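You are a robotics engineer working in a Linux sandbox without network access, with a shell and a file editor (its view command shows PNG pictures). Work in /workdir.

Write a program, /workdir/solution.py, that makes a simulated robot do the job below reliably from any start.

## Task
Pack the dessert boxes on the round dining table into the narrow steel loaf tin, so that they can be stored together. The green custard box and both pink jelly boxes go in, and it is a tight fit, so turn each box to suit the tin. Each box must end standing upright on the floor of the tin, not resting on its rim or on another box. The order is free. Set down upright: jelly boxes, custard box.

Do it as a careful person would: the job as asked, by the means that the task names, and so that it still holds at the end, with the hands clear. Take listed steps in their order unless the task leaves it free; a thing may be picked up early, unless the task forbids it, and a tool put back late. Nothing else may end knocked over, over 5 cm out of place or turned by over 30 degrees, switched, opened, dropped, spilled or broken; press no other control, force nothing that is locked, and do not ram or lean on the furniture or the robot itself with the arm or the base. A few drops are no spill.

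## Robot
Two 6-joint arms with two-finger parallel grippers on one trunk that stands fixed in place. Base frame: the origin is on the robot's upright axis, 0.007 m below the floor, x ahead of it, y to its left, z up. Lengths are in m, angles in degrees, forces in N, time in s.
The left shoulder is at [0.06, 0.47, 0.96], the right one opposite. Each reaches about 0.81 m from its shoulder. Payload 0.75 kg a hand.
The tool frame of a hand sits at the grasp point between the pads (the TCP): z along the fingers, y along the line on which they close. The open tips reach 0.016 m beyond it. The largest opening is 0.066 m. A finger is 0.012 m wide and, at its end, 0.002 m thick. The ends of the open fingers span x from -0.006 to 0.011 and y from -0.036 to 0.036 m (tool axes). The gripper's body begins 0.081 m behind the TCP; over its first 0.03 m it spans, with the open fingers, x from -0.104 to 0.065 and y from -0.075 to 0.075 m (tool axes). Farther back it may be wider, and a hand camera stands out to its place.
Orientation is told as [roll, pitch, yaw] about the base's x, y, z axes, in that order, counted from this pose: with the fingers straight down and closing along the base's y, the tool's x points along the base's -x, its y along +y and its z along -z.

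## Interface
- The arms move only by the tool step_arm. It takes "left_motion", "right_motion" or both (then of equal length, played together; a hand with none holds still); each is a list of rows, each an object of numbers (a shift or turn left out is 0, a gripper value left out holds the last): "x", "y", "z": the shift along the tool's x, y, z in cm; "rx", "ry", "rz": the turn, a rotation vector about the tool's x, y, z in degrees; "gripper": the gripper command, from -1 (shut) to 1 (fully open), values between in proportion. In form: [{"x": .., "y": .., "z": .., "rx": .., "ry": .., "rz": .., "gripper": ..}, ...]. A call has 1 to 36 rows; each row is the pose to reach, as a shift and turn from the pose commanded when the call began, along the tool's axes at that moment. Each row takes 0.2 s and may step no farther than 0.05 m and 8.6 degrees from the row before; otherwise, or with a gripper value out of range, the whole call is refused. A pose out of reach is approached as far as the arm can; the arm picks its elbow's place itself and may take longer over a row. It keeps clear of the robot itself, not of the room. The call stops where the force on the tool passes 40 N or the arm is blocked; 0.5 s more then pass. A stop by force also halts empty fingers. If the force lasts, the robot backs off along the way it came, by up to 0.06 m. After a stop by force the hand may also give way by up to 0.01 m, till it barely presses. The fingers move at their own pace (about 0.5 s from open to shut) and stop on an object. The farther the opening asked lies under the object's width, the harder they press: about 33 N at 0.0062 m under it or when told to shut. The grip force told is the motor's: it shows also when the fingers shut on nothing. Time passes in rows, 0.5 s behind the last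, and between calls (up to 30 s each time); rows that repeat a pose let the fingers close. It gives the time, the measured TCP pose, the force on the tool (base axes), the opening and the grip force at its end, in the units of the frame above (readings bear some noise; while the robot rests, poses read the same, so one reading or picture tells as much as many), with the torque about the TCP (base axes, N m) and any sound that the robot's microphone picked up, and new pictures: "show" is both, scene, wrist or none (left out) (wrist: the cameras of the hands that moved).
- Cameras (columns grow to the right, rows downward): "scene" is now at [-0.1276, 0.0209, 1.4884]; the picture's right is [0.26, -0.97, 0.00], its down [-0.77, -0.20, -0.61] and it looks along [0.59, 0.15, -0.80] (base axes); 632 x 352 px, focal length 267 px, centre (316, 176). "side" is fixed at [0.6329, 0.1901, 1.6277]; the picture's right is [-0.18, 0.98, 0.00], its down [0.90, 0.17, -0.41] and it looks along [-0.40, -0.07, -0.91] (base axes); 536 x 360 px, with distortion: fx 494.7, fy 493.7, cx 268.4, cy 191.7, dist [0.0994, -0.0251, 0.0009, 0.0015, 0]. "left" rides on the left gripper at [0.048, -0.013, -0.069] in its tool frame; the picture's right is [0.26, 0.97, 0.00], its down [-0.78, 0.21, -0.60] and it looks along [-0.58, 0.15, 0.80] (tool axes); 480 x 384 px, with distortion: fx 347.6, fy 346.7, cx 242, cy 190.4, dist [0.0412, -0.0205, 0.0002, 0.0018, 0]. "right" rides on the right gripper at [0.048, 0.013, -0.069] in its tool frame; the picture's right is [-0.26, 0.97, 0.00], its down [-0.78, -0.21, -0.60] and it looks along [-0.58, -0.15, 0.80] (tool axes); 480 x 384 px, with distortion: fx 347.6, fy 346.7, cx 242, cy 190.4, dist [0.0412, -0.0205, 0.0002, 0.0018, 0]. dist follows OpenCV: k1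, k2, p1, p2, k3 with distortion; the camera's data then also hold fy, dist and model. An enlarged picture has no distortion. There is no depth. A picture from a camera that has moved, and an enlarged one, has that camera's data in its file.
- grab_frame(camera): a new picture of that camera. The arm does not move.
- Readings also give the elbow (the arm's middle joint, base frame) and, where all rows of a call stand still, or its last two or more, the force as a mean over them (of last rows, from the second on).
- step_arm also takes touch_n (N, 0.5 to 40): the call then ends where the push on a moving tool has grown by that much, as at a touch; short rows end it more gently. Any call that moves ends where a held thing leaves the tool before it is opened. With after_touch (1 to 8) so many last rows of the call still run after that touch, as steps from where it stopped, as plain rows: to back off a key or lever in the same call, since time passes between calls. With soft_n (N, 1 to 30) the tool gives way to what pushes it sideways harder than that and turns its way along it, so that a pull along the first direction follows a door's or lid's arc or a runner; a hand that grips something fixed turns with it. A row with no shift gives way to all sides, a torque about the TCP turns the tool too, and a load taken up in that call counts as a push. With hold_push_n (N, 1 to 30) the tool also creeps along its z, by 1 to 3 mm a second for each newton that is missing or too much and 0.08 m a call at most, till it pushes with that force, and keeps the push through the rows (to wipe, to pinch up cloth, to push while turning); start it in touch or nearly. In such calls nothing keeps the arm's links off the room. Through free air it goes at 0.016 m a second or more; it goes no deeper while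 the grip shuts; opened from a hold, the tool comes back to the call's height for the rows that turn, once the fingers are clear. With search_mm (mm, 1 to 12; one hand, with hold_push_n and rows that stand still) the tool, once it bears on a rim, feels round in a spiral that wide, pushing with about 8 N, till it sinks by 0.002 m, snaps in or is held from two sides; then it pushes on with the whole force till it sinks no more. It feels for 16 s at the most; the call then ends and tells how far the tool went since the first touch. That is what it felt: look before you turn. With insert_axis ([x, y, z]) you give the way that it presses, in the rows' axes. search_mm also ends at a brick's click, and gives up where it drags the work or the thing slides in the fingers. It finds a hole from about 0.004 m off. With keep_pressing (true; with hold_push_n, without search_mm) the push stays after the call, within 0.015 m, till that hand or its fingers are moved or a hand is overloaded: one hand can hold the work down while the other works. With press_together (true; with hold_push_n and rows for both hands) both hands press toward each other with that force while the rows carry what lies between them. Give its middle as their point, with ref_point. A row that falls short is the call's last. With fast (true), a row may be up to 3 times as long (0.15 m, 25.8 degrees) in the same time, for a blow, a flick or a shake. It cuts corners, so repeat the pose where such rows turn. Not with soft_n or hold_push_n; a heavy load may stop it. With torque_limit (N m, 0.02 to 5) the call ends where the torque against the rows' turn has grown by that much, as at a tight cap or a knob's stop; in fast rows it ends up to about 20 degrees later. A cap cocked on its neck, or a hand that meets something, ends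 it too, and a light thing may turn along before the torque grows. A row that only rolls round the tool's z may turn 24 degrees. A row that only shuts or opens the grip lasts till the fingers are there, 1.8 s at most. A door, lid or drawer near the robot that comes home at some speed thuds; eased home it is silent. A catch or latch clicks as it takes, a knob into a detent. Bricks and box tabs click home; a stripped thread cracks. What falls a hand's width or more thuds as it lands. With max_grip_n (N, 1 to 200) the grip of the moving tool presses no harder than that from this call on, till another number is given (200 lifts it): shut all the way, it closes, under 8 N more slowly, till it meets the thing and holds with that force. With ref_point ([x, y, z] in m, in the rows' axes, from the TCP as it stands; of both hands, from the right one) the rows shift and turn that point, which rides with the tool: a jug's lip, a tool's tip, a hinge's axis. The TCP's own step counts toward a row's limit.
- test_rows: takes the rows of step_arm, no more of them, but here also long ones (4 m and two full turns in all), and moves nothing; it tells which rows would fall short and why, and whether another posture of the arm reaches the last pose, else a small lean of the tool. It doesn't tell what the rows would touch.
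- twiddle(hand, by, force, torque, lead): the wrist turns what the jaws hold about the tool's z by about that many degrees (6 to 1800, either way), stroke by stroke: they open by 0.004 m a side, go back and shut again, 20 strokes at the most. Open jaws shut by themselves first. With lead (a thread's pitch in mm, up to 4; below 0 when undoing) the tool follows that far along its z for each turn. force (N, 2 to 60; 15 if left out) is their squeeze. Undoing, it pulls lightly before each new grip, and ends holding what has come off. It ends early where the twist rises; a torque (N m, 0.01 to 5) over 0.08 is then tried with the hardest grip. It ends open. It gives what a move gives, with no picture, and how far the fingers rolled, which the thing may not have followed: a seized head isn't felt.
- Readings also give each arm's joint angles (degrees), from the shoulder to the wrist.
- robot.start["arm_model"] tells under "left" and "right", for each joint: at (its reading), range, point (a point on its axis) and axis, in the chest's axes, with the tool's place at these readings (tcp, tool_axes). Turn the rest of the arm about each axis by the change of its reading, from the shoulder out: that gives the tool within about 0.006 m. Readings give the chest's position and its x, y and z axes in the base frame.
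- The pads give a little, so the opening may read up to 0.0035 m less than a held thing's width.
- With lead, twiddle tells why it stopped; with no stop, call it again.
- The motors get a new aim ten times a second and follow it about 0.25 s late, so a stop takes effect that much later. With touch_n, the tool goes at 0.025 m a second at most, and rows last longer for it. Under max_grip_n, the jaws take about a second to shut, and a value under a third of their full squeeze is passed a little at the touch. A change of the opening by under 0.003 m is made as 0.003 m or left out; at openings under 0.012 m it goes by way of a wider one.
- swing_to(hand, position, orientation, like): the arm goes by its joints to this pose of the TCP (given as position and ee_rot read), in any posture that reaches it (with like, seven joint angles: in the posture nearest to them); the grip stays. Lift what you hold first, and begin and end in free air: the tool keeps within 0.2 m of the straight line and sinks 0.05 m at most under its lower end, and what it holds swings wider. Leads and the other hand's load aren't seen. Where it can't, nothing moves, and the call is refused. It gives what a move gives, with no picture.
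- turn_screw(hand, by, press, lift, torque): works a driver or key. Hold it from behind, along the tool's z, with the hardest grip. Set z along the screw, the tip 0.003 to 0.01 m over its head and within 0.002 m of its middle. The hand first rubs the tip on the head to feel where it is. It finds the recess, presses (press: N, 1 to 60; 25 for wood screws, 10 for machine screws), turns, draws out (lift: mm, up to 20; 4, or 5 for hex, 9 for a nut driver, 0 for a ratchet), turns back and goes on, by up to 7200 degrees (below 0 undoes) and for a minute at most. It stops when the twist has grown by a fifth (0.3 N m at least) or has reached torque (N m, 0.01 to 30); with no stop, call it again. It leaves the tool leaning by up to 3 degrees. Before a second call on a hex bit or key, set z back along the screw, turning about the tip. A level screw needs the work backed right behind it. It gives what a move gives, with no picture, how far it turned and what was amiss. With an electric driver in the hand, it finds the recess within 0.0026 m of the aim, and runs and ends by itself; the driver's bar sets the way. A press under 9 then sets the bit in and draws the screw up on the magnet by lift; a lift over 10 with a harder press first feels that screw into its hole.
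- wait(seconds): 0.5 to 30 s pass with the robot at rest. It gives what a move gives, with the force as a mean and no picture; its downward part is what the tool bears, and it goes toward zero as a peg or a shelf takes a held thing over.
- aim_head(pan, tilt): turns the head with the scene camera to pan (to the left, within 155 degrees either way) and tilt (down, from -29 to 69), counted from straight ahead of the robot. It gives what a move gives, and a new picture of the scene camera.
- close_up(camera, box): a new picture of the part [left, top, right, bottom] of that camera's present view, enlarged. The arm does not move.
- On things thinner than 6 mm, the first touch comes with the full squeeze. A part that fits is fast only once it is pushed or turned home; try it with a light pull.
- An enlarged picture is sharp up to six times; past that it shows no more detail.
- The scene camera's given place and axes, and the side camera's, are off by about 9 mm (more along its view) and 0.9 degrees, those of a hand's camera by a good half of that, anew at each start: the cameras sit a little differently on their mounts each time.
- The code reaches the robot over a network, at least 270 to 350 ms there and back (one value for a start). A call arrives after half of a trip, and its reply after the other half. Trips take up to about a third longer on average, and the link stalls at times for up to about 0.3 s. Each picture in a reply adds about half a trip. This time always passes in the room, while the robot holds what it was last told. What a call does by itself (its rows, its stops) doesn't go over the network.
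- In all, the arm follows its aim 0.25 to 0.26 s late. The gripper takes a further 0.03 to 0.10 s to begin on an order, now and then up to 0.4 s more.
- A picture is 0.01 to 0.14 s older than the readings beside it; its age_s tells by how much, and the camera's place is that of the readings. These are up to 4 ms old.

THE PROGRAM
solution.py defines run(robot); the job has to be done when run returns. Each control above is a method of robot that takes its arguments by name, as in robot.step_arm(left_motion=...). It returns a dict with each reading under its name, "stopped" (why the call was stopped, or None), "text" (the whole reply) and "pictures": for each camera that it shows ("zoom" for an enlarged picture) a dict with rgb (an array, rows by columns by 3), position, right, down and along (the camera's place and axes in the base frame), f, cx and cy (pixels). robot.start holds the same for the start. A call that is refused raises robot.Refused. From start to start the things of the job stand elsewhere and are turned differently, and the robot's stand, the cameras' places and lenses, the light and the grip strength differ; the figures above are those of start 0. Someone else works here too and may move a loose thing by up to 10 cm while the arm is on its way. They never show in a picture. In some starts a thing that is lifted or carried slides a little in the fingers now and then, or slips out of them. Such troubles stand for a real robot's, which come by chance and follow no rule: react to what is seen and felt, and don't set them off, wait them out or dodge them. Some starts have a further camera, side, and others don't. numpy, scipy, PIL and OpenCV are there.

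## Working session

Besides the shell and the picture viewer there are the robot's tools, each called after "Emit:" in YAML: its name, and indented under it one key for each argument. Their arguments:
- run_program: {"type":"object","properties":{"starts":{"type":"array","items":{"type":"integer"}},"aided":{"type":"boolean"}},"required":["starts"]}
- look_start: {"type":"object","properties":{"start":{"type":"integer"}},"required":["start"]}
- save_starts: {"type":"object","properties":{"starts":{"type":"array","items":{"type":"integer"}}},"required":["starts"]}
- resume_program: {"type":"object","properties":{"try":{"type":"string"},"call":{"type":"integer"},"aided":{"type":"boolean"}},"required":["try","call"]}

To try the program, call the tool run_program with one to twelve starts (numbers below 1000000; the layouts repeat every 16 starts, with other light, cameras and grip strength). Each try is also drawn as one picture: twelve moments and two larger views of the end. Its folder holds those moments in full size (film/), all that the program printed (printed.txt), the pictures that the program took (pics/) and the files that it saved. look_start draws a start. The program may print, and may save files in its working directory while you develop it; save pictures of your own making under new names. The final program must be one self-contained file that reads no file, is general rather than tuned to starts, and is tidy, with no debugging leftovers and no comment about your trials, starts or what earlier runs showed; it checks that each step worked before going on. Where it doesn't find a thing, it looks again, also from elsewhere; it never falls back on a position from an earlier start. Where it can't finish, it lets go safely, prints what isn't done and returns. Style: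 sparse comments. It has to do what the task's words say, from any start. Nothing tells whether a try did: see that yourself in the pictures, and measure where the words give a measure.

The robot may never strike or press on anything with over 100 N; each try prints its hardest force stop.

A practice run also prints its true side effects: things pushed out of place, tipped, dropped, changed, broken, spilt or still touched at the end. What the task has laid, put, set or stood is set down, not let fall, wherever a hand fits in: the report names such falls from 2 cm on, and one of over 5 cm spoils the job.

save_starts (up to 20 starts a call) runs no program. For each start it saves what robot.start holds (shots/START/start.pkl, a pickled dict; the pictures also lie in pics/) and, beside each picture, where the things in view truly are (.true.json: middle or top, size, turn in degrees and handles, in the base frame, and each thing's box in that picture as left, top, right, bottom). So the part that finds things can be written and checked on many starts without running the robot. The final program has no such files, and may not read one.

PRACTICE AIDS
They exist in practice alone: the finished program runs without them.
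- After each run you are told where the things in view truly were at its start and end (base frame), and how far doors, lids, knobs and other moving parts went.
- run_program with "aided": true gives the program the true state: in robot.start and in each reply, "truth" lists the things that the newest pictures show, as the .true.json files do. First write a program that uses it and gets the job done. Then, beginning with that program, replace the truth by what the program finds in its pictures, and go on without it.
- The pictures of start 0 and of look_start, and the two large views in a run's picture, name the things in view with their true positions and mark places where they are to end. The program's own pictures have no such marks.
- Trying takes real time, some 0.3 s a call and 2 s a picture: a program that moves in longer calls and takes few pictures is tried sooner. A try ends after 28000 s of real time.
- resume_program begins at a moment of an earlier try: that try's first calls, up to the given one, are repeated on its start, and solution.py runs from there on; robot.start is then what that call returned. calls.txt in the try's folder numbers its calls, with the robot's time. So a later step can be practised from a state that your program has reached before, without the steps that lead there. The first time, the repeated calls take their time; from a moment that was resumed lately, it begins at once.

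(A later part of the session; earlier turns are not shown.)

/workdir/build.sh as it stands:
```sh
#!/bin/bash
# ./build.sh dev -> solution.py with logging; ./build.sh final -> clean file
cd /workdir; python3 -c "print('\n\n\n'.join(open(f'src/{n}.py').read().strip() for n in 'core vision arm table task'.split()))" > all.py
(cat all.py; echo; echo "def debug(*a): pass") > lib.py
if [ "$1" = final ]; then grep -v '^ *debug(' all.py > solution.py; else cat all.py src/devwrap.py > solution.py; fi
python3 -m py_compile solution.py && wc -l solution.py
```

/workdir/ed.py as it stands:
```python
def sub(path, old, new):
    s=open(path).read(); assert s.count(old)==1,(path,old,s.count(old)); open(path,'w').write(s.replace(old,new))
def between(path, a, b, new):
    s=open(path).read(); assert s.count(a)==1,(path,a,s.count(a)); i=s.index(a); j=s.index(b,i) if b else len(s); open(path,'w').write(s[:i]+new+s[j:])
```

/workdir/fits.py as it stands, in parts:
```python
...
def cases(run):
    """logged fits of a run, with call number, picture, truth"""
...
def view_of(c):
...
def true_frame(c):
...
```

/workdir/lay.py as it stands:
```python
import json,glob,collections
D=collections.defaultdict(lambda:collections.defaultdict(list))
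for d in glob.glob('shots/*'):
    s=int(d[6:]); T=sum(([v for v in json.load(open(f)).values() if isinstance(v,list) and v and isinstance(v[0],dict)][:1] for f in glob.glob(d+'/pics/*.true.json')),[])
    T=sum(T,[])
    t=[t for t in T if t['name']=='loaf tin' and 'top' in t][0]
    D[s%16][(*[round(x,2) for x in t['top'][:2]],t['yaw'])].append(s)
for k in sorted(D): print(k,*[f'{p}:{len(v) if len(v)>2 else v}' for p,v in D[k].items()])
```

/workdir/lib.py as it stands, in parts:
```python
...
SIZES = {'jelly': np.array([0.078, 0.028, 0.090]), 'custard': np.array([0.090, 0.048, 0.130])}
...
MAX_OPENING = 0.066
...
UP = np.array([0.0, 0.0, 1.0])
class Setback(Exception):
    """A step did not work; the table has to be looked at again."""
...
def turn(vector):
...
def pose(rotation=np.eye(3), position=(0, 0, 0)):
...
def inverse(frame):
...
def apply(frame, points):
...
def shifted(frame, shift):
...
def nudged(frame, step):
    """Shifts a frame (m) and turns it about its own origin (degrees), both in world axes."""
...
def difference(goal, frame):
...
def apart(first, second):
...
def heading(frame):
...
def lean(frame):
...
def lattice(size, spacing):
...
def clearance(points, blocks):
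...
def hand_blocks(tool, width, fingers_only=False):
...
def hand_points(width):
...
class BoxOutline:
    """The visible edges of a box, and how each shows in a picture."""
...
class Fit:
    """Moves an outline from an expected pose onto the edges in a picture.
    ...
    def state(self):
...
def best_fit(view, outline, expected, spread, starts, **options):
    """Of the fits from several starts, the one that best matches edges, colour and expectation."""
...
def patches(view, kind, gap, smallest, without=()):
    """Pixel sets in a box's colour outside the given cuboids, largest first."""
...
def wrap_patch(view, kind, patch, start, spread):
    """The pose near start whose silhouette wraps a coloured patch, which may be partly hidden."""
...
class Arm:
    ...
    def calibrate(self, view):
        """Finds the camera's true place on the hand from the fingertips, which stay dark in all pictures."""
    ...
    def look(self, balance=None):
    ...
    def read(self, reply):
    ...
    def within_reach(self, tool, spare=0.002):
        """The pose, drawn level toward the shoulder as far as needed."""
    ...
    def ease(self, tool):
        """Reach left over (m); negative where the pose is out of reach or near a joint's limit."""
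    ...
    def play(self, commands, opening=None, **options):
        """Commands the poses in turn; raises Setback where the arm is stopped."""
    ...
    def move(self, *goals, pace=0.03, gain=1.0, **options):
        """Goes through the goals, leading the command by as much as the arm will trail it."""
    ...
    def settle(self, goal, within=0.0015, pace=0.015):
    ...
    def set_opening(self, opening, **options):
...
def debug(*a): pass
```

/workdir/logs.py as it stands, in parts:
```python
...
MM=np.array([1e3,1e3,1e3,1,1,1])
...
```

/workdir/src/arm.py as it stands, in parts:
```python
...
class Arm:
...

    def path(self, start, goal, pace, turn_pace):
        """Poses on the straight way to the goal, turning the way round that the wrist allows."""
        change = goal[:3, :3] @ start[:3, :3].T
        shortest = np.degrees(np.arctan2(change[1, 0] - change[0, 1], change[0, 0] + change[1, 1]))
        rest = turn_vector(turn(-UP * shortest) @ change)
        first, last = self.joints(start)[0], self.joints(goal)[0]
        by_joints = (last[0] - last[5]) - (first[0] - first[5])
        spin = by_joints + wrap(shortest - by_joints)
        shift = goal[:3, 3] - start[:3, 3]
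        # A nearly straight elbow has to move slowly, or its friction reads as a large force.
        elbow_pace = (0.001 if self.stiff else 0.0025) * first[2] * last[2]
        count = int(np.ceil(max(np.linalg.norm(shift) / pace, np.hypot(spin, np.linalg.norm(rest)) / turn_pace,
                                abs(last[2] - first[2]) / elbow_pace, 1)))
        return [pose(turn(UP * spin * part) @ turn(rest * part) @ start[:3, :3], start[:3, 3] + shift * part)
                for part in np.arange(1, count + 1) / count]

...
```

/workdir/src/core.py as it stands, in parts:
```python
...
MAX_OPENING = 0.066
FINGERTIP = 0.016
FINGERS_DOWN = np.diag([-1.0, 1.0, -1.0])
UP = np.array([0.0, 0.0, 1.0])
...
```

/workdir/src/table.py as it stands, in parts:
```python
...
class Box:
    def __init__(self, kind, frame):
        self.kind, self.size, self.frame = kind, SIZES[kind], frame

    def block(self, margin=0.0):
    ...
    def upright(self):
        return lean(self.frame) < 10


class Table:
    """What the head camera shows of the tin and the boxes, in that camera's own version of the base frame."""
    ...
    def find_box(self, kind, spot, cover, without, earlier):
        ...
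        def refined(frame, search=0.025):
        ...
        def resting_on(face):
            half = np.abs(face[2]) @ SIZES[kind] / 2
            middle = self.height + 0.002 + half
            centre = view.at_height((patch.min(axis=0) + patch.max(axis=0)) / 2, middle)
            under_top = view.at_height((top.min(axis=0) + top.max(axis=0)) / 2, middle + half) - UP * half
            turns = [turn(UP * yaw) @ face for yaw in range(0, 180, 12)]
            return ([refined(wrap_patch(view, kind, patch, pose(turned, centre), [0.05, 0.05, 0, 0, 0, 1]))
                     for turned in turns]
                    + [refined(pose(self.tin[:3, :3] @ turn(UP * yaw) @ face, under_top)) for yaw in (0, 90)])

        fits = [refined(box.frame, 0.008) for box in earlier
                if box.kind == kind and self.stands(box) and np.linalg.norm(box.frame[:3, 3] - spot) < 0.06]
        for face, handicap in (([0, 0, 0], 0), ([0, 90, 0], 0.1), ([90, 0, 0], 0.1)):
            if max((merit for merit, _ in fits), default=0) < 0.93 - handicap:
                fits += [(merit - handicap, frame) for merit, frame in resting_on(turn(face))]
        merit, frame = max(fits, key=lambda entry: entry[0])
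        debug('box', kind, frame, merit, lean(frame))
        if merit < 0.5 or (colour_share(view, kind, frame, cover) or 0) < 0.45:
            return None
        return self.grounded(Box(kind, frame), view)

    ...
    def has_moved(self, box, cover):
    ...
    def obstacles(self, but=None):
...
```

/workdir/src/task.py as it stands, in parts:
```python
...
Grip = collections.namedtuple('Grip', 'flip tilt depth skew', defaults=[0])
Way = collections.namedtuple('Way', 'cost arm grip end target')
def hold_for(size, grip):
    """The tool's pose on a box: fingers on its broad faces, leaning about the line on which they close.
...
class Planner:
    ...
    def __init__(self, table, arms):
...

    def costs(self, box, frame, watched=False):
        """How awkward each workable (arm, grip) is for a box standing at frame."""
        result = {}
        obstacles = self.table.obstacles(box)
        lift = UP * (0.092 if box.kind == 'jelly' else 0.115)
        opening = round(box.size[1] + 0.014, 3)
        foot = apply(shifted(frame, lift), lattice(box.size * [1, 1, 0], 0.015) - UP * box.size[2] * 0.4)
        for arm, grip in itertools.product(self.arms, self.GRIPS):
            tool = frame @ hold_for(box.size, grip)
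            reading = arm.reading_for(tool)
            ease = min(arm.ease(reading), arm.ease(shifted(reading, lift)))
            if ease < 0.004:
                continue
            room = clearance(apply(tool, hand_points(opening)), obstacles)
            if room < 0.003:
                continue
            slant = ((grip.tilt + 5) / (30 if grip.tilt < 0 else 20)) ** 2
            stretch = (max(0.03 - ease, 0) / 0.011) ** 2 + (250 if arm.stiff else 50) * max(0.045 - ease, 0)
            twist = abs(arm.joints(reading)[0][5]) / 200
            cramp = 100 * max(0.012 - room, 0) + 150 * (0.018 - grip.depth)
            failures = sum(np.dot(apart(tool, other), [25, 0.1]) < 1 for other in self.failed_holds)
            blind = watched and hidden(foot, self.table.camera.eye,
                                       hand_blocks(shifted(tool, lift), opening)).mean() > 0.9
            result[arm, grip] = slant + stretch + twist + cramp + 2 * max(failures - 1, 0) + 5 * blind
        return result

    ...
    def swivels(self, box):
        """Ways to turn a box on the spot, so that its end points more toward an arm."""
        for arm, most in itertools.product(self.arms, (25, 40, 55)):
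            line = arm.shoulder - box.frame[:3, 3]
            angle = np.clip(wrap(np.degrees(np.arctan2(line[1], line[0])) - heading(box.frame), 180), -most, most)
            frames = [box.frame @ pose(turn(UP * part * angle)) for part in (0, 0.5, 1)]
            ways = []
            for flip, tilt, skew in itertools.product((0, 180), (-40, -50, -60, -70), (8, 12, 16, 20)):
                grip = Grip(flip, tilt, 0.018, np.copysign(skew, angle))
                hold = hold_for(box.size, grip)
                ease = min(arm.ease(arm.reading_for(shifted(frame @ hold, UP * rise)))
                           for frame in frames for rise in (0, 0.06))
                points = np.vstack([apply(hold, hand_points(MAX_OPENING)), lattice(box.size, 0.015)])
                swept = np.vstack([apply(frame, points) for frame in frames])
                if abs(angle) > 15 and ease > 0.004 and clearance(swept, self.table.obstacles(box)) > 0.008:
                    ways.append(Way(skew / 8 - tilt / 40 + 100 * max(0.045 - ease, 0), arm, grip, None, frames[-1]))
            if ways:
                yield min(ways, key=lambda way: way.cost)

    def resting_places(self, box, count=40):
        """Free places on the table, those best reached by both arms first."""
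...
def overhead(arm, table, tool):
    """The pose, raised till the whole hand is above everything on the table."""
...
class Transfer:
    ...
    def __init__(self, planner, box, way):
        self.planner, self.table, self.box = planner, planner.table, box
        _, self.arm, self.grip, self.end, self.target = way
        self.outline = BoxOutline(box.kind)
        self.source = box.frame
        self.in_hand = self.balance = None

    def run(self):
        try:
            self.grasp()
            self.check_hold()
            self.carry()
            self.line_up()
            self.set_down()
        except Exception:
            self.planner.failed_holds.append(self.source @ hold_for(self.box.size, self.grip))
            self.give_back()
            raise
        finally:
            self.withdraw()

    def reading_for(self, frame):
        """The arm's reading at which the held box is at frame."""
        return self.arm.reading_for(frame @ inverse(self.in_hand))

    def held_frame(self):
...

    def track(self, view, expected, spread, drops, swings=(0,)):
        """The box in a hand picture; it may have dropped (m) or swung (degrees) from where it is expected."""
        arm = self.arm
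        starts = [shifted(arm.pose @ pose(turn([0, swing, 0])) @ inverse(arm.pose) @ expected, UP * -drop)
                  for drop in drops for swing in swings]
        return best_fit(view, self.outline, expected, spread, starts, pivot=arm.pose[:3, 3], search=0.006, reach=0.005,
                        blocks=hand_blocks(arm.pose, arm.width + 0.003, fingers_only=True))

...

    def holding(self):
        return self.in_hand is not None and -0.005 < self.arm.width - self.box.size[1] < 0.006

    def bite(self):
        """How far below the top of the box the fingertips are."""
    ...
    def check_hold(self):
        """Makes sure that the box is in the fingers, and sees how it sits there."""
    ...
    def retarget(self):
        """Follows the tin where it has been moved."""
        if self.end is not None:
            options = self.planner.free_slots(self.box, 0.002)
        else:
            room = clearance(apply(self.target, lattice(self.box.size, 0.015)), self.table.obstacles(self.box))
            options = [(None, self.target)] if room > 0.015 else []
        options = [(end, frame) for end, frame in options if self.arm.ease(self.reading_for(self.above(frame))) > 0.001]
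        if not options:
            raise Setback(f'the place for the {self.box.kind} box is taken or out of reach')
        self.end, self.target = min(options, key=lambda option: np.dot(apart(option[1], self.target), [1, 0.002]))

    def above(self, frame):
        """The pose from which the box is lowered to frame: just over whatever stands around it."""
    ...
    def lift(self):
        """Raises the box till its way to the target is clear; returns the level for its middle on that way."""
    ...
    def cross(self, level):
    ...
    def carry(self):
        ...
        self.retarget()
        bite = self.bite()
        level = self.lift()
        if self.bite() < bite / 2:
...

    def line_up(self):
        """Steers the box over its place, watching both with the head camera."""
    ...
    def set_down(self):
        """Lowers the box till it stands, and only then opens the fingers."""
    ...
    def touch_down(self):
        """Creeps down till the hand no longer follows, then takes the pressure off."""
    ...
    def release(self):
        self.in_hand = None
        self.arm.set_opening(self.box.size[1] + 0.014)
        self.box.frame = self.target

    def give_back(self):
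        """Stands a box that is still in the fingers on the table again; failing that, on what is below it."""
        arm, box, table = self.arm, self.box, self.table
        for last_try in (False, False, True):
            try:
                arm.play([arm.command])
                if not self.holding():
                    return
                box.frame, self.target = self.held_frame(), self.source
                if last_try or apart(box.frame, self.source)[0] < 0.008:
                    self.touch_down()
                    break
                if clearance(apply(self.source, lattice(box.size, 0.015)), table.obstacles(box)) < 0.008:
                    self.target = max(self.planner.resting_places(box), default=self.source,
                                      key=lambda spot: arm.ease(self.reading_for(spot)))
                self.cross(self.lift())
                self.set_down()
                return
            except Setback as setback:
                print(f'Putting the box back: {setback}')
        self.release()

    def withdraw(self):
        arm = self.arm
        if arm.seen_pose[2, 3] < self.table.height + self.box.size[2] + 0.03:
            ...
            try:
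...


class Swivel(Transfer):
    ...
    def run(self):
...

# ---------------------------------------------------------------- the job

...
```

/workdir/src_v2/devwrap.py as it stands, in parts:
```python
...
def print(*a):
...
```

View /tmp/a.png

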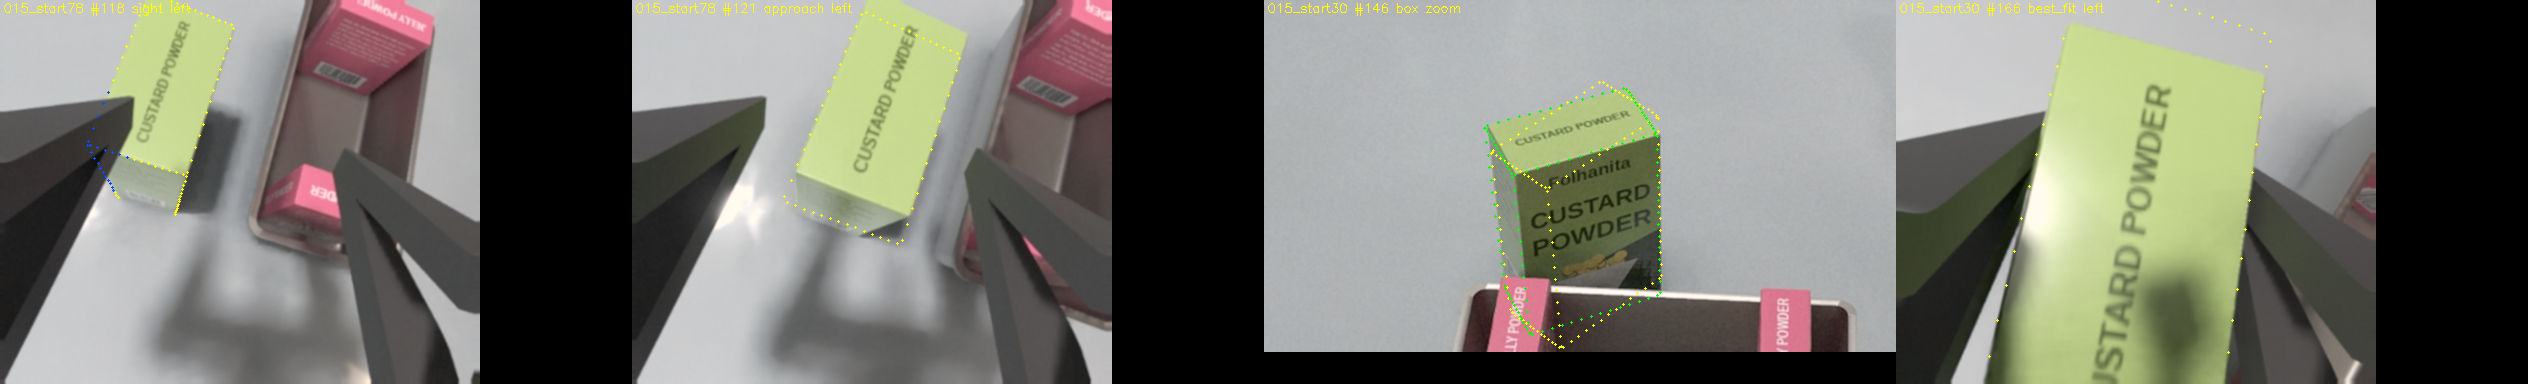

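```bash
cd /workdir && python3 - <<'EOF'
from ed import *
# head camera: more starts, and poor fits count as obstacles only
sub('src/table.py','''            return ([refined(wrap_patch(view, kind, patch, pose(turned, centre), [0.05, 0.05, 0, 0, 0, 1]))
                     for turned in turns]
                    + [refined(pose(self.tin[:3, :3] @ turn(UP * yaw) @ face, under_top)) for yaw in (0, 90)])
''','''            starts = [wrap_patch(view, kind, patch, pose(turned, centre), [0.05, 0.05, 0, 0, 0, 1]) for turned in turns]
            return map(refined, starts + [pose(self.tin[:3, :3] @ turned, under_top) for turned in turns])
''')
sub('src/table.py','range(0, 180, 12)','range(0, 180, 10)')
EOF
./build.sh dev; cat > v1.py <<'EOF'
from fits import *
class R: pass
def refind(c):
    t=Table(None); t.tin,t.height=c['tin_'],c['height']; t.boxes=[Box(*b) for b in c['boxes']]; v=view_of(c); t.zoom=lambda *a:v
    out=[]; lib.debug=lambda *a: out.append(a)
    b=t.find_box(c['kind'],c['spot'],c['cover'],c['without'],[]); tf=true_frame(c)
    return b,out and out[-1][3],tf
if __name__=='__main__':
    C=cases('015_start30')
    for c in C:
        if c['what']=='box' and c['kind']=='custard' and 140<c['n']<230:
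            b,m,tf=refind(c); print(c['n'],m,b and heading(b.frame),tf is not None and heading(tf))
        if c['n'] in(159,164,166,170) and 'starts' in c:
            v=view_of(c); o=BoxOutline('custard'); print(c['n'],len(c['starts']))
            for s in list(c['starts'][:3])+[c['expected']@pose(position=[d,0,0]) for d in(-.008,.008)]:
                f=Fit(v,o,c['expected'],c['spread'],start=s,**c['options']); print('  ',difference(f.frame,c['expected'])*MM,round(f.support,2),round(f.seen,2),round((f.state()**2).sum(),1))
EOF
python3 v1.py
```

```text
1370 solution.py
146 0.9930574677044376 113.70861717906975 -66.0
159 3
   [ 3.3  0.8 -0.1 -0.9 -0.3  0.9] 0.88 1.83 1.5
   [ 3.3  0.8 -0.1 -0.9 -0.3  0.9] 0.88 1.83 1.5
   [ 3.3  0.7 -0.1 -0.9 -0.3  0.9] 0.88 1.83 1.5
   [ 3.3  0.8 -0.1 -0.9 -0.3  0.9] 0.88 1.83 1.5
   [-1.4  8.7 -0.8 -1.2  0.2  0.9] 1.0 2.42 7.0
164 3
   [ 0.4  0.1  0.5 -0.2 -0.   0.1] 0.82 1.96 0.1
   [ 0.4  0.1  0.5 -0.2 -0.1  0.1] 0.82 1.96 0.1
   [ 0.4  0.1  0.5 -0.2 -0.1  0.1] 0.82 1.96 0.1
   [ 0.4  0.1  0.5 -0.2 -0.1  0.1] 0.82 1.96 0.1
   [-4.4  8.4 -0.3 -0.4  0.5  0.2] 1.0 2.54 6.0
166 3
   [ 0.2 -0.2 -5.6 -0.1 -0.2  0.2] 0.59 2.33 0.9
   [ 0.2 -0.2 -5.6 -0.1 -0.2  0.2] 0.59 2.33 0.9
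   [ 0.2 -0.1 -5.6 -0.  -0.2  0.2] 0.59 2.33 0.9
   [ 0.2 -0.2 -5.6 -0.1 -0.2  0.2] 0.59 2.33 0.9
   [ -5.7   4.6 -11.7  -0.2   0.5  -0. ] 0.7 2.17 9.4
166 48
   [ 0.5  1.  25.   0.5  0.6  0.2] 0.3 0.92 0.7
   [-0.2 -0.5  3.4 -0.4 -0.3 -0.2] 0.3 1.62 0.0
   [ 3.9  1.9  4.3 -0.3  0.4  0. ] 0.66 1.17 0.4
   [ 0.1 -0.1 -5.6 -0.1 -0.1  0.2] 0.58 2.33 0.0
   [-5.2  8.8 -6.7 -0.3  0.5  0.1] 0.89 2.62 1.7
170 3
   [ 3.4  1.7  2.1  0.2 -0.3  0.1] 0.24 3.0 1.4
   [ 2.7  5.8 -4.4  0.9 -0.2  0.2] 0.29 2.71 3.7
   [ 2.7  5.8 -4.4  0.9 -0.2  0.2] 0.29 2.71 3.7
   [ 2.9 -0.7  7.4 -0.5  0.1  0.1] 0.55 3.04 2.6
   [-1.7  2.9 -5.9  0.6  0.3 -0. ] 0.19 3.46 1.8
170 48
   [-4.9  8.5 23.7 -0.5  0.3  0.1] 0.9 2.62 2.3
   [-0.1 -0.4 24.5 -0.4  0.   0.1] 0.6 2.33 0.7
   [-0.1 -0.4 24.5 -0.4  0.1  0.1] 0.6 2.33 0.7
   [ 8.  -7.9 -3.6 -1.7  0.1 -0.2] 0.5 3.33 1.6
   [ 3.6  5.3 -6.7  0.9 -0.4  0.3] 0.28 3.04 0.5
202 1.0 111.59305343888552 -68.0
210 0.9998112974885128 111.82320352926318 -68.0
211 0.5850689471936076 -178.16633260355374 -68.0
224 1.0 111.60009459602713 -68.0
```

```bash
cd /workdir && python3 - <<'EOF'
from ed import *
between('src/task.py','    def track(self','    def holding(self)','''    def fingers(self):
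        return hand_blocks(self.arm.pose, self.arm.width + 0.003, fingers_only=True)

    def track(self, view, expected, spread, drops, swings=(0,)):
        """The box in a hand picture; it may have dropped (m) or swung (degrees) from where it is expected."""
        tool = self.arm.pose
        guesses = [tool @ pose(turn([0, swing, 0])) @ inverse(tool) @ expected for swing in swings]
        guesses += [expected @ pose(position=[along, 0, 0]) for along in (-0.008, 0.008)]
        starts = [shifted(guess, UP * -drop) for guess in guesses for drop in drops]
        return best_fit(view, self.outline, expected, spread, starts, pivot=tool[:3, 3], search=0.006, reach=0.005,
                        blocks=self.fingers())

    def locate(self, view, expected):
        """Searches a hand picture widely for the standing box, and returns its pose in the arm's frame."""
        box = self.box
        top = apply(expected, UP * box.size[2] / 2)
        spread = [0.03, 0.03, 0.015, 3, 3, 4]
        starts = [shifted(expected, UP * rise) for rise in (-0.025, -0.012, 0, 0.012, 0.025)]
        starts += [wrap_patch(view, box.kind, patch, expected, spread) for patch in patches(view, box.kind, 5, 600)[:2]]
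        fit = best_fit(view, self.outline, expected, spread, starts, pivot=top, search=0.03, reach=0.008,
                       blocks=self.fingers())
        debug('sight', difference(fit.frame, expected), fit.support, fit.seen)
        distance, angle = apart(fit.frame, box.frame)
        if fit.merit < 0.65 or distance > 0.07 or angle > 14 or self.table.has_moved(box, self.arm.blocks()):
            raise Setback(f'the {box.kind} box is not seen where it was')
        return fit.frame

    def sight(self):
        """Goes to look at the box from above."""
        arm, box = self.arm, self.box
        over_top = Grip(self.grip.flip, min(self.grip.tilt, 5), -0.02)
        seen = box.frame @ pose(turn(UP * self.grip.skew)) @ hold_for(box.size, over_top)
        seen = seen @ pose(position=[0.042, 0, -0.062])
        while clearance(apply(seen, hand_points(MAX_OPENING)), self.table.obstacles()) < 0.03:
            seen = shifted(seen, UP * 0.01)
        lookout = arm.within_reach(arm.reading_for(seen), 0.02)
        arm.move(overhead(arm, self.table, lookout), lookout, pace=0.035, opening=MAX_OPENING)
        view = arm.look()
        arm.calibrate(view)
        self.balance = view.balance
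        return self.locate(view, shifted(box.frame, -arm.bias[:3]))

    def grasp(self):
        arm, box = self.arm, self.box
        hold = hold_for(box.size, self.grip)
        frame = self.sight()
        narrow = round(box.size[1] + 0.014, 3)
        roomy = clearance(apply(box.frame @ hold, hand_points(MAX_OPENING)), self.table.obstacles(box)) > 0.01
        clear = self.grip.depth + 0.03
        for rise, within in ((clear + 0.005, 0.004), (clear, 0.002), (0.0, 0.0015)):
            for _ in range(3):
                arm.settle(shifted(frame @ hold, UP * rise), within)
                view = arm.look(self.balance)
                fit = self.track(view, frame, [0.004, 0.004, 0.003, 1.5, 1.5, 1.5], (-0.004, 0, 0.004))
                debug('approach', rise, difference(fit.frame @ hold, frame @ hold), fit.support, fit.seen)
                frame = fit.frame if fit.support > 0.75 else self.locate(view, frame)
                if apart(shifted(frame @ hold, UP * rise), arm.pose)[0] < 2 * within:
                    break
            if not (roomy or self.grip.skew) and arm.width > narrow + 0.003:
                arm.set_opening(narrow)
        self.in_hand = inverse(arm.pose) @ frame
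        arm.bias = difference(box.frame @ inverse(self.in_hand), arm.pose)
        debug('bias', arm.bias)
        arm.set_opening(0, max_grip_n=self.GRIP_FORCE)

''')
sub('src/task.py','''        self.in_hand = self.balance = None
''','''        self.in_hand = self.balance = None
        self.lifted = False
''')
sub('src/task.py','''        bite = self.bite()
''','''        bite, self.lifted = self.bite(), True
''')
between('src/task.py','    def give_back(self)','    def withdraw(self)','''    def give_back(self):
        """Stands a box that is still in the fingers on the table again; failing that, on what is below it."""
        arm, box, table = self.arm, self.box, self.table
        for attempt in range(6 if self.lifted else 0):
            try:
                arm.play([arm.command])
                if not self.holding():
                    return
                box.frame, self.target = self.held_frame(), self.source
                if attempt >= 2:
                    self.touch_down()
                    break
                if clearance(apply(self.source, lattice(box.size, 0.015)), table.obstacles(box)) < 0.008:
                    self.target = max(self.planner.resting_places(box), default=self.source,
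                                      key=lambda spot: arm.ease(self.reading_for(spot)))
                self.cross(self.lift())
                self.set_down()
                return
            except Setback as setback:
                print(f'Putting the box back: {setback}')
        if self.in_hand is not None:
            self.release()

''')
sub('src/task.py','''            if ease < 0.004:
                continue
''','''            if ease < (0.008 if in_tin else 0.004):
                continue
''')
s=open('src/task.py').read().replace('watched','in_tin'); open('src/task.py','w').write(s)
sub('src/task.py','self.above(frame))) > 0.001]','self.above(frame))) > 0.005]')
sub('src/task.py','''            failures = sum(np.dot(apart(tool, other), [25, 0.1]) < 1 for other in self.failed_holds)
''','')
sub('src/task.py','2 * max(failures - 1, 0) + 5 * blind','self.mistrust(tool) + 5 * blind')
sub('src/task.py','''    def costs(self''','''    def mistrust(self, tool):
        """An extra cost for a hold like those that have failed more than once."""
        return 2 * max(sum(np.dot(apart(tool, other), [25, 0.1]) < 1 for other in self.failed_holds) - 1, 0)

    def costs(self''')
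sub('src/task.py','''                    ways.append(Way(skew / 8 - tilt / 40 + 100 * max(0.045 - ease, 0), arm, grip, None, frames[-1]))
''','''                    cost = skew / 8 - tilt / 40 + 100 * max(0.045 - ease, 0) + self.mistrust(box.frame @ hold)
                    ways.append(Way(cost, arm, grip, None, frames[-1]))
''')
sub('src/task.py','''            self.grasp()
            self.check_hold()
            self.carry()
            self.line_up()
            self.set_down()
        except''','''            self.grasp()
            self.bring()
        except''')
sub('src/task.py','''    def reading_for(self, frame):''','''    def bring(self):
        self.check_hold()
        self.carry()
        self.line_up()
        self.set_down()

    def reading_for(self, frame):''')
between('src/task.py','''    def run(self):
        arm = self.arm
''','# ---------------------------------------------------------------- the job','''    def bring(self):
        arm = self.arm
        if arm.width < self.box.size[1] - 0.005:
            raise Setback(f'the fingers have missed the {self.box.kind} box')
        change = difference(self.target, self.source)
        arm.move(*(self.reading_for(nudged(self.source, part * change)) for part in np.linspace(0.1, 1, 10)))
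        self.release()

    def release(self):
        self.in_hand = None
        self.arm.set_opening(MAX_OPENING)


''')
# poor fits are obstacles only
sub('src/table.py','''    def __init__(self, kind, frame):
        self.kind, self.size, self.frame = kind, SIZES[kind], frame
''','''    def __init__(self, kind, frame, clearly_seen=True):
        self.kind, self.size, self.frame, self.clearly_seen = kind, SIZES[kind], frame, clearly_seen
''')
sub('src/table.py','return lean(self.frame) < 10','return self.clearly_seen and lean(self.frame) < 10')
sub('src/table.py','Box(kind, frame), view)','Box(kind, frame, merit > 0.7), view)')
EOF
./build.sh dev; cat > v2.py <<'EOF'
import os; os.environ['OMP_NUM_THREADS']='1'; os.environ['OPENBLAS_NUM_THREADS']='1'
from v1 import *
cv2.setNumThreads(1)
from multiprocessing import Pool
def work(run):
    out=[]; n=0
    for c in cases(run):
        if c['what'] in('approach','hold') and len(c['starts'])==3 and c['support']>.85:
            n+=1
            st=c['starts']+[s@pose(position=[d,0,0]) for s in c['starts'] for d in(-.008,.008)]
            f=best_fit(view_of(c),BoxOutline(c['kind']),c['expected'],c['spread'],st,**c['options'])
            top=pose(position=UP*SIZES[c['kind']][2]/2); d=difference(f.frame@top,c['result']@top)*MM
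            if np.abs(d[:3]).max()>2: out.append(f"{run} {c['n']} {c['what']} {d} {c['support']:.2f}->{f.support:.2f} {f.seen:.1f}")
    return n,out
with Pool(2) as p: R=p.map(work,sorted(r.split('/')[1] for r in glob.glob('runs/01[015]*')),1)
print(sum(r[0] for r in R)); O=sum((r[1] for r in R),[]); print(len(O)); print('\n'.join(O[:20]))
EOF
time python3 v2.py
```

```text
1386 solution.py
666
1
015_start30 159 approach [-4.1  8.2 -0.7 -0.1  0.5  0.1] 0.88->1.00 2.4
real	1m53.150s
user	3m36.332s
sys	0m1.523s
```

Emit:
save_starts:
  starts: [254,270,286,302,318,334,350,366,382,398,414,430,446,462,478,494,510,526,542,558]

```text
shots/254: start.pkl, pics/000_scene.true.json, pics/000_right.true.json, pics/000_left.true.json, pics/000_side.true.json
shots/270: start.pkl, pics/000_scene.true.json, pics/000_right.true.json, pics/000_left.true.json, pics/000_side.true.json
shots/286: start.pkl, pics/000_scene.true.json, pics/000_right.true.json, pics/000_left.true.json, pics/000_side.true.json
shots/302: start.pkl, pics/000_scene.true.json, pics/000_right.true.json, pics/000_left.true.json, pics/000_side.true.json
shots/318: start.pkl, pics/000_scene.true.json, pics/000_right.true.json, pics/000_left.true.json, pics/000_side.true.json
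shots/334: start.pkl, pics/000_scene.true.json, pics/000_right.true.json, pics/000_left.true.json, pics/000_side.true.json
shots/350: start.pkl, pics/000_scene.true.json, pics/000_right.true.json, pics/000_left.true.json, pics/000_side.true.json
shots/366: start.pkl, pics/000_scene.true.json, pics/000_right.true.json, pics/000_left.true.json, pics/000_side.true.json
shots/382: start.pkl, pics/000_scene.true.json, pics/000_right.true.json, pics/000_left.true.json, pics/000_side.true.json
shots/398: start.pkl, pics/000_scene.true.json, pics/000_right.true.json, pics/000_left.true.json, pics/000_side.true.json
shots/414: start.pkl, pics/000_scene.true.json, pics/000_right.true.json, pics/000_left.true.json, pics/000_side.true.json
shots/430: start.pkl, pics/000_scene.true.json, pics/000_right.true.json, pics/000_left.true.json, pics/000_side.true.json
shots/446: start.pkl, pics/000_scene.true.json, pics/000_right.true.json, pics/000_left.true.json, pics/000_side.true.json
shots/462: start.pkl, pics/000_scene.true.json, pics/000_right.true.json, pics/000_left.true.json, pics/000_side.true.json
shots/478: start.pkl, pics/000_scene.true.json, pics/000_right.true.json, pics/000_left.true.json, pics/000_side.true.json
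shots/494: start.pkl, pics/000_scene.true.json, pics/000_right.true.json, pics/000_left.true.json, pics/000_side.true.json
shots/510: start.pkl, pics/000_scene.true.json, pics/000_right.true.json, pics/000_left.true.json, pics/000_side.true.json
shots/526: start.pkl, pics/000_scene.true.json, pics/000_right.true.json, pics/000_left.true.json, pics/000_side.true.json
shots/542: start.pkl, pics/000_scene.true.json, pics/000_right.true.json, pics/000_left.true.json, pics/000_side.true.json
shots/558: start.pkl, pics/000_scene.true.json, pics/000_right.true.json, pics/000_left.true.json, pics/000_side.true.json
```

```bash
cd /workdir && python3 lay.py | grep "^14"
```

```text
14 (0.35, 0.03, -3.0):24 (0.5, 0.02, -3.0):3
```

Emit:
run_program:
  starts: [78,30,212]
  aided: true

```text
start 78: the program ran to its end; ended at 405 s after 258 calls; force stops 0; side effects: none; picture: runs/017_start78/film.png
truly, at the start (base frame, m): jelly powder box middle [0.566, 0.239, 0.804], turned -3.0 degrees; loaf tin top [0.504, 0.022, 0.763], turned -3.0 degrees; jelly powder box middle [0.543, -0.2, 0.804], turned -3.0 degrees; custard powder box middle [0.637, 0.076, 0.824], turned -93.0 degrees; loaf tin middle [0.504, 0.022, 0.794], turned -3.0 degrees
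truly, at the end (base frame, m): jelly powder box middle [0.508, 0.093, 0.808], turned -3.0 degrees; loaf tin top [0.504, 0.022, 0.763], turned -3.0 degrees; jelly powder box middle [0.505, -0.05, 0.808], turned -3.0 degrees; custard powder box middle [0.501, 0.017, 0.828], turned -94.0 degrees
truly, parts that move: kitchen timer dial turns from 0 (shut) to 355 (open) degrees: 0 at the start, 0 to 0 on the way, 0 at the end
Looking again: the left hand does not get to its place
Looking again: the left hand does not get to its place
All three boxes stand in the tin.
cpu 50

start 30: the program ran to its end; ended at 435 s after 250 calls; force stops 1, the hardest at 40 N; side effects: none; picture: runs/017_start30/film.png
truly, at the start (base frame, m): jelly powder box middle [0.566, 0.24, 0.804], turned -3.0 degrees; loaf tin top [0.504, 0.022, 0.763], turned -3.0 degrees; jelly powder box middle [0.543, -0.2, 0.804], turned -3.0 degrees; custard powder box middle [0.637, 0.076, 0.824], turned -93.0 degrees; loaf tin middle [0.504, 0.022, 0.794], turned -3.0 degrees
truly, at the end (base frame, m): jelly powder box middle [0.51, 0.095, 0.808], turned -4.0 degrees; loaf tin top [0.505, 0.022, 0.763], turned -3.0 degrees; jelly powder box middle [0.504, -0.05, 0.808], turned -3.0 degrees; custard powder box middle [0.502, 0.022, 0.828], turned -94.0 degrees
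truly, parts that move: kitchen timer dial turns from 0 (shut) to 355 (open) degrees: 0 at the start, 0 to 0 on the way, 0 at the end
!! 155 ['stopped in row 3 (left hand): the force on the tool passed its limit at 40 N (the readings are from after the stop); the commanded pose is now the measured one']
Looking again: stopped in row 3 (left hand): the force on the tool passed its limit at 40 N (the readings are from after the stop); the commanded pose is now the measured one
All three boxes stand in the tin.
cpu 50

start 212: the program ran to its end; ended at 310 s after 211 calls; force stops 0; side effects: none; picture: runs/017_start212/film.png
truly, at the start (base frame, m): jelly powder box middle [0.463, 0.177, 0.804], turned 5.0 degrees; loaf tin top [0.432, -0.047, 0.763], turned 5.0 degrees; jelly powder box middle [0.5, -0.262, 0.804], turned 5.0 degrees; custard powder box middle [0.556, 0.024, 0.824], turned -85.0 degrees; loaf tin middle [0.432, -0.047, 0.794], turned 5.0 degrees
truly, at the end (base frame, m): jelly powder box middle [0.426, 0.023, 0.808], turned 3.0 degrees; loaf tin top [0.432, -0.047, 0.763], turned 5.0 degrees; jelly powder box middle [0.434, -0.123, 0.808], turned 5.0 degrees; custard powder box middle [0.433, -0.056, 0.828], turned -84.0 degrees
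truly, parts that move: kitchen timer dial turns from 0 (shut) to 355 (open) degrees: 0 at the start, 0 to 0 on the way, 0 at the end
Looking again: the place for the jelly box is taken or out of reach
All three boxes stand in the tin.
cpu 44
```

```bash
cd /workdir && sed -i 's/len(v)>2/len(v)>4/' lay.py; python3 lay.py | grep "^14"; grep -A200 -m1 "PLAN custard" runs/017_start78/dbg.txt | grep -E "PLAN|sight|approach|Look|bias|held " | cut -c1-100; echo; grep -A200 -m1 "PLAN custard" runs/017_start30/dbg.txt | grep -E "PLAN|!!" | cut -c1-100;  python3 cmd.py 017_start30 150 156 | tr -s ' '
```

```text
14 (0.35, 0.03, -3.0):24 (0.5, 0.02, -3.0):[30, 542, 78]
 #123 PLAN custard 16.2 left 0 -50 0.018 8 None <639 77 810 y127.2>
 #125 sight [9.4 2.1 13.5|-1.5 -1.2 3.2] 0.942 2.92
 #128 approach 0.053 [2.7 -10.1 -0.8|-1.5 -0.5 -1.3] 1 3.71
Looking again: the left hand does not get to its place
 #140 PLAN custard 16.2 left 0 -50 0.018 8 None <639 77 810 y127.2>
 #142 sight [9.4 2.1 13.2|-1.7 -1.5 3.6] 0.95 2.92
 #145 approach 0.053 [3.1 -9.0 -0.7|-1.3 -0.4 -1.5] 1 3.71
 #150 approach 0.048 [0.5 -3.0 -0.0|-0.3 -0.0 -0.3] 1 3.75
Looking again: the left hand does not get to its place
 #162 PLAN custard 16.6 left 0 -60 0.018 8 None <639 77 810 y127.2>
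 #164 sight [10.5 2.4 11.4|-2.7 -1.1 3.5] 1 4
 #167 approach 0.053 [1.0 1.1 -0.4|-0.1 -0.0 -0.0] 0.995 4.21
 #171 approach 0.048 [-0.0 0.4 -0.1|-0.1 0.2 0.1] 0.995 4.41
 #174 approach 0 [-0.4 3.8 -1.6|0.1 0.2 0.2] 0.988 3.54
 #178 approach 0 [0.2 -0.0 0.3|0.1 -0.1 0.1] 0.987 3.77
 #178 bias [-3.9 -2.5 -23.6|2.7 0.8 -3.8]
 #189 PLAN custard 7.49 left 0 -50 0.018 0 0 <505 23 814 y87.2>
 #191 sight [0.0 -9.7 4.6|-2.9 -1.8 2.2] 1 4
 #194 approach 0.053 [-1.6 2.7 -2.3|-0.2 0.2 0.4] 1 4
 #198 approach 0.048 [0.6 1.2 0.3|-0.2 -0.0 0.1] 1 4
 #202 approach 0 [-0.6 4.3 -1.3|0.3 0.8 0.3] 1 2.96
 #206 approach 0 [0.4 -0.0 0.6|-0.1 -0.2 0.1] 1 3.33
 #206 bias [-1.1 -3.2 -25.3|3.0 1.1 -3.1]
 #221 held [2.8 6.0 -0.1|1.9 -0.1 -0.4] 1 4.5 off [1.3 6.1 -0.2|1.5 0.2 -0.4]
 #227 held [2.5 6.0 -0.3|1.6 -0.6 -0.3] 1 4.92 off [-0.1 -1.0 -0.6|-0.4 -0.0 0.0]

 #128 PLAN custard 16 left 180 -50 0.018 8 None <638 72 817 y-53.7>
!! 155 ['stopped in row 3 (left hand): the force on the tool passed its limit at 40 N (the readings 
 #164 PLAN custard 19.7 left 180 -60 0.018 12 None <638 72 817 y-68.6>
 #187 PLAN custard 11.8 left 0 -60 0.018 0 0 <504 20 821 y86.7>
150 22 [641.2 101.7 941.1] [ 0.62 0.89 25.68] [ -20.29 65.8 18.78 -49.68 71.14 -110.28] [ 0.07 -3.1 1.82 -0.18 -0.77 1.02] [-0.4, -0.9, -6.3]
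151 17 [640.1 102.2 932.9] [0.7 1.14 6.05] [ -20.3 66.07 19.53 -49.62 71.11 -109.84] [ 0.09 -0.81 0.53 0.08 -0.17 0.36] [-14.4, 5.1, -1.3]
152 19 [639.6 103.1 927.9] [ 1.01 0.82 10.36] [ -20.25 66.08 20.31 -49.63 70.99 -109.42] [ 0.05 -1.29 0.74 0.08 -0.36 0.26] [12.9, -5.2, 0.1]
154 5 [646.9 102.7 901.5] [-1.17 -1. -6.07] [ -20.22 67.62 22.4 -50.46 67.22 -105.74] [-0.1 0. 1.15 -0.41 -0.59 0.81] [6.7, -1.9, 4.7]
155 3 [646.9 100.8 910.7] [0. 0. 0.] [ -20.28 67.21 21.88 -50.87 67.41 -105.51] [0. 0. 0. 0. 0. 0.] [-9.5, 2.2, 0.9]
156 5 [644.4 102.6 914.5] [-0.23 -0.92 20.05] [ -20.24 65.66 24. -50.7 67.47 -105.7 ] [-0.05 -1.43 -0.59 0.08 0.56 -0.48] [30.3, -11.4, -4.2]
```

```bash
cd /workdir && python3 - <<'EOF'
from ed import *
between('src/task.py','    def grasp(self):','    def holding(self)','''    def approach(self, frame, rise, within):
        """Brings the hand to a height over its hold, guided by its camera; returns the box's pose as last seen."""
        arm, box = self.arm, self.box
        for tolerance in 2 * within + np.array([0, 0, 0.001, 0.002]):
            arm.bias = difference(box.frame @ self.hold, frame @ self.hold)
            if min(arm.ease(shifted(frame @ self.hold, UP * height)) for height in (0, rise)) < 0.004:
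                raise Setback(f'the {box.kind} box is too far away for this hold')
            arm.settle(shifted(frame @ self.hold, UP * rise), within)
            view = arm.look(self.balance)
            fit = self.track(view, frame, [0.004, 0.004, 0.003, 1.5, 1.5, 1.5], (-0.004, 0, 0.004))
            debug('approach', rise, difference(fit.frame @ self.hold, frame @ self.hold), fit.support, fit.seen, arm.ease(arm.pose))
            frame = fit.frame if fit.support > 0.75 else self.locate(view, frame)
            if apart(shifted(frame @ self.hold, UP * rise), arm.pose)[0] < tolerance:
                return frame
        raise Setback(f'the fingers do not get round the {box.kind} box')

    def grasp(self):
        arm, box = self.arm, self.box
        clear = self.grip.depth + 0.03
        frame = self.approach(self.sight(), clear + 0.005, 0.004)
        room = clearance(apply(box.frame @ self.hold, hand_points(MAX_OPENING)), self.table.obstacles(box))
        if room < 0.01 and not self.grip.skew:
            arm.set_opening(box.size[1] + FINGER_PLAY)
        frame = self.approach(frame, clear, 0.002)
        frame = self.approach(frame, 0, 0.0015)
        self.in_hand = inverse(arm.pose) @ frame
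        arm.bias = difference(box.frame @ inverse(self.in_hand), arm.pose)
        debug('bias', arm.bias)
        arm.set_opening(0, max_grip_n=self.GRIP_FORCE)

''')
sub('src/task.py','''        self.outline = BoxOutline(box.kind)
''','''        self.outline, self.hold = BoxOutline(box.kind), hold_for(box.size, way.grip)
''')
sub('src/task.py','self.source @ hold_for(self.box.size, self.grip)','self.source @ self.hold')
sub('src/task.py','round(box.size[1] + 0.014, 3)','round(box.size[1] + FINGER_PLAY, 3)')
sub('src/task.py','self.box.size[1] + 0.014','self.box.size[1] + FINGER_PLAY')
sub('src/core.py','FINGERTIP = 0.016\n','FINGER_PLAY = 0.014\nFINGERTIP = 0.016\n')
sub('src/task.py','cost = skew / 8 - tilt / 40 + 100 * max(0.045 - ease, 0) + self.mistrust(box.frame @ hold)',
 'cost = (skew / 10) ** 2 - tilt / 40 + arm.strain(ease - 0.01) + self.mistrust(box.frame @ hold)')
sub('src/task.py','''            stretch = (max(0.03 - ease, 0) / 0.011) ** 2 + (250 if arm.stiff else 50) * max(0.045 - ease, 0)
''','')
sub('src/task.py','slant + stretch + twist','slant + arm.strain(ease) + twist')
sub('src/arm.py','    def path(self','''    def strain(self, ease):
        """A cost for working with so little reach left."""
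        return (max(0.03 - ease, 0) / 0.011) ** 2 + (250 if self.stiff else 50) * max(0.045 - ease, 0)

    def path(self''')
EOF
./build.sh dev; python3 p2.py "[(.504,.022,-3),(.44,-.088,2),(.434,-.03,-2),(.45,-.07,5),(.432,-.047,5),(.52,.02,0)]"
```

```text
1397 solution.py
0.30587387923783227 0.30001071647526195 0.19972428495303218 [[-175.0, 175.0], [-104.0, 70.0], [2.0, 178.0], [-175.0, 175.0], [-105.0, 126.0], [-175.0, 175.0]]
0.50  0.02 -3|jl 180,-20,3,0 c8|jr 180,-25,3,0 c8|cl 0,-60,18,16> c21|cl 0,-55,18,0 c9
0.44 -0.09  2|jr 0,0,18,0 c2|jl 0,0,18,0> c13|jr 0,-20,3,0 c9|cr 180,-60,18,0 c13
0.43 -0.03 -2|jr 0,0,18,0 c2|jl 0,0,18,0 c5|cl 0,-60,18,0 c12
0.45 -0.07  5|jr 0,0,18,0 c2|jl 180,-20,3,0 c11|cl 0,-60,18,0 c12
0.43 -0.05  5|jr 0,0,18,0 c2|jl 180,-20,3,0 c7|cl 0,-50,18,0 c8
0.52  0.02  0|jl 180,-20,3,0 c8|jr 180,-25,3,0 c9|cl 0,-60,18,12> c23|cl 0,-60,18,0 c10
```

Emit:
run_program:
  starts: [78,30,542,87,217]
  aided: true

```text
start 78: the program ran to its end; ended at 303 s after 210 calls; force stops 0; side effects: none; picture: runs/018_start78/film.png
truly, at the start (base frame, m): jelly powder box middle [0.566, 0.239, 0.804], turned -3.0 degrees; loaf tin top [0.504, 0.022, 0.763], turned -3.0 degrees; jelly powder box middle [0.543, -0.2, 0.804], turned -3.0 degrees; custard powder box middle [0.637, 0.076, 0.824], turned -93.0 degrees; loaf tin middle [0.504, 0.022, 0.794], turned -3.0 degrees
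truly, at the end (base frame, m): jelly powder box middle [0.51, 0.096, 0.808], turned -4.0 degrees; loaf tin top [0.505, 0.022, 0.763], turned -3.0 degrees; jelly powder box middle [0.503, -0.052, 0.808], turned -3.0 degrees; custard powder box middle [0.499, 0.019, 0.828], turned -94.0 degrees
truly, parts that move: kitchen timer dial turns from 0 (shut) to 355 (open) degrees: 0 at the start, 0 to 0 on the way, 0 at the end
All three boxes stand in the tin.
cpu 42

start 30: the program ran to its end; ended at 326 s after 221 calls; force stops 0; side effects: none; picture: runs/018_start30/film.png
truly, at the start (base frame, m): jelly powder box middle [0.566, 0.24, 0.804], turned -3.0 degrees; loaf tin top [0.504, 0.022, 0.763], turned -3.0 degrees; jelly powder box middle [0.543, -0.2, 0.804], turned -3.0 degrees; custard powder box middle [0.637, 0.076, 0.824], turned -93.0 degrees; loaf tin middle [0.504, 0.022, 0.794], turned -3.0 degrees
truly, at the end (base frame, m): jelly powder box middle [0.508, 0.098, 0.808], turned -4.0 degrees; loaf tin top [0.505, 0.023, 0.763], turned -3.0 degrees; jelly powder box middle [0.505, -0.048, 0.808], turned -3.0 degrees; custard powder box middle [0.502, 0.022, 0.828], turned -94.0 degrees
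truly, parts that move: kitchen timer dial turns from 0 (shut) to 355 (open) degrees: 0 at the start, 0 to 0 on the way, 0 at the end
All three boxes stand in the tin.
cpu 46

start 542: the program ran to its end; ended at 328 s after 228 calls; force stops 0; side effects: none; picture: runs/018_start542/film.png
truly, at the start (base frame, m): jelly powder box middle [0.566, 0.239, 0.805], turned -3.0 degrees; loaf tin top [0.504, 0.022, 0.764], turned -3.0 degrees; jelly powder box middle [0.543, -0.2, 0.805], turned -3.0 degrees; custard powder box middle [0.637, 0.076, 0.825], turned -93.0 degrees; loaf tin middle [0.504, 0.022, 0.795], turned -3.0 degrees
truly, at the end (base frame, m): jelly powder box middle [0.507, 0.096, 0.809], turned -3.0 degrees; loaf tin top [0.504, 0.022, 0.764], turned -3.0 degrees; jelly powder box middle [0.501, -0.053, 0.809], turned -3.0 degrees; custard powder box middle [0.498, 0.018, 0.829], turned -94.0 degrees
truly, parts that move: kitchen timer dial turns from 0 (shut) to 355 (open) degrees: 0 at the start, 0 to 0 on the way, 0 at the end
All three boxes stand in the tin.
cpu 44

start 87: the program ran to its end; ended at 353 s after 255 calls; force stops 0; side effects: none; picture: runs/018_start87/film.png
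truly, at the start (base frame, m): jelly powder box middle [0.482, 0.133, 0.804], turned 2.0 degrees; loaf tin top [0.44, -0.088, 0.763], turned 2.0 degrees; jelly powder box middle [0.498, -0.306, 0.804], turned 2.0 degrees; custard powder box middle [0.568, -0.024, 0.824], turned -88.0 degrees; loaf tin middle [0.44, -0.088, 0.794], turned 2.0 degrees
truly, at the end (base frame, m): jelly powder box middle [0.44, -0.013, 0.808], turned 3.0 degrees; loaf tin top [0.44, -0.088, 0.763], turned 2.0 degrees; jelly powder box middle [0.44, -0.159, 0.808], turned 1.0 degrees; custard powder box middle [0.437, -0.087, 0.828], turned -89.0 degrees
truly, parts that move: kitchen timer dial turns from 0 (shut) to 355 (open) degrees: 0 at the start, 0 to 0 on the way, 0 at the end
!! 131 ['stopped in row 5 (right hand): the held thing left the tool; the commanded pose is now the measured one']
Looking again: stopped in row 5 (right hand): the held thing left the tool; the commanded pose is now the measured one
All three boxes stand in the tin.
cpu 52

start 217: the program ran to its end; ended at 347 s after 230 calls; force stops 0; side effects: none; picture: runs/018_start217/film.png
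truly, at the start (base frame, m): jelly powder box middle [0.493, 0.187, 0.804], turned -2.0 degrees; loaf tin top [0.434, -0.03, 0.763], turned -2.0 degrees; jelly powder box middle [0.475, -0.252, 0.804], turned -2.0 degrees; custard powder box middle [0.566, 0.024, 0.824], turned -92.0 degrees; loaf tin middle [0.434, -0.03, 0.794], turned -2.0 degrees; kitchen timer dial middle [0.725, -0.243, 0.807], turned to 0.0 degrees (shut 0.0, open 355.0); kitchen timer middle [0.725, -0.243, 0.776], turned -92.0 degrees
truly, at the end (base frame, m): jelly powder box middle [0.438, 0.036, 0.808], turned 177.0 degrees; loaf tin top [0.434, -0.031, 0.763], turned -2.0 degrees; jelly powder box middle [0.43, -0.104, 0.808], turned -2.0 degrees; custard powder box middle [0.433, -0.035, 0.828], turned -92.0 degrees
truly, parts that move: kitchen timer dial turns from 0 (shut) to 355 (open) degrees: 0 at the start, 0 to 0 on the way, 0 at the end
All three boxes stand in the tin.
cpu 56
```

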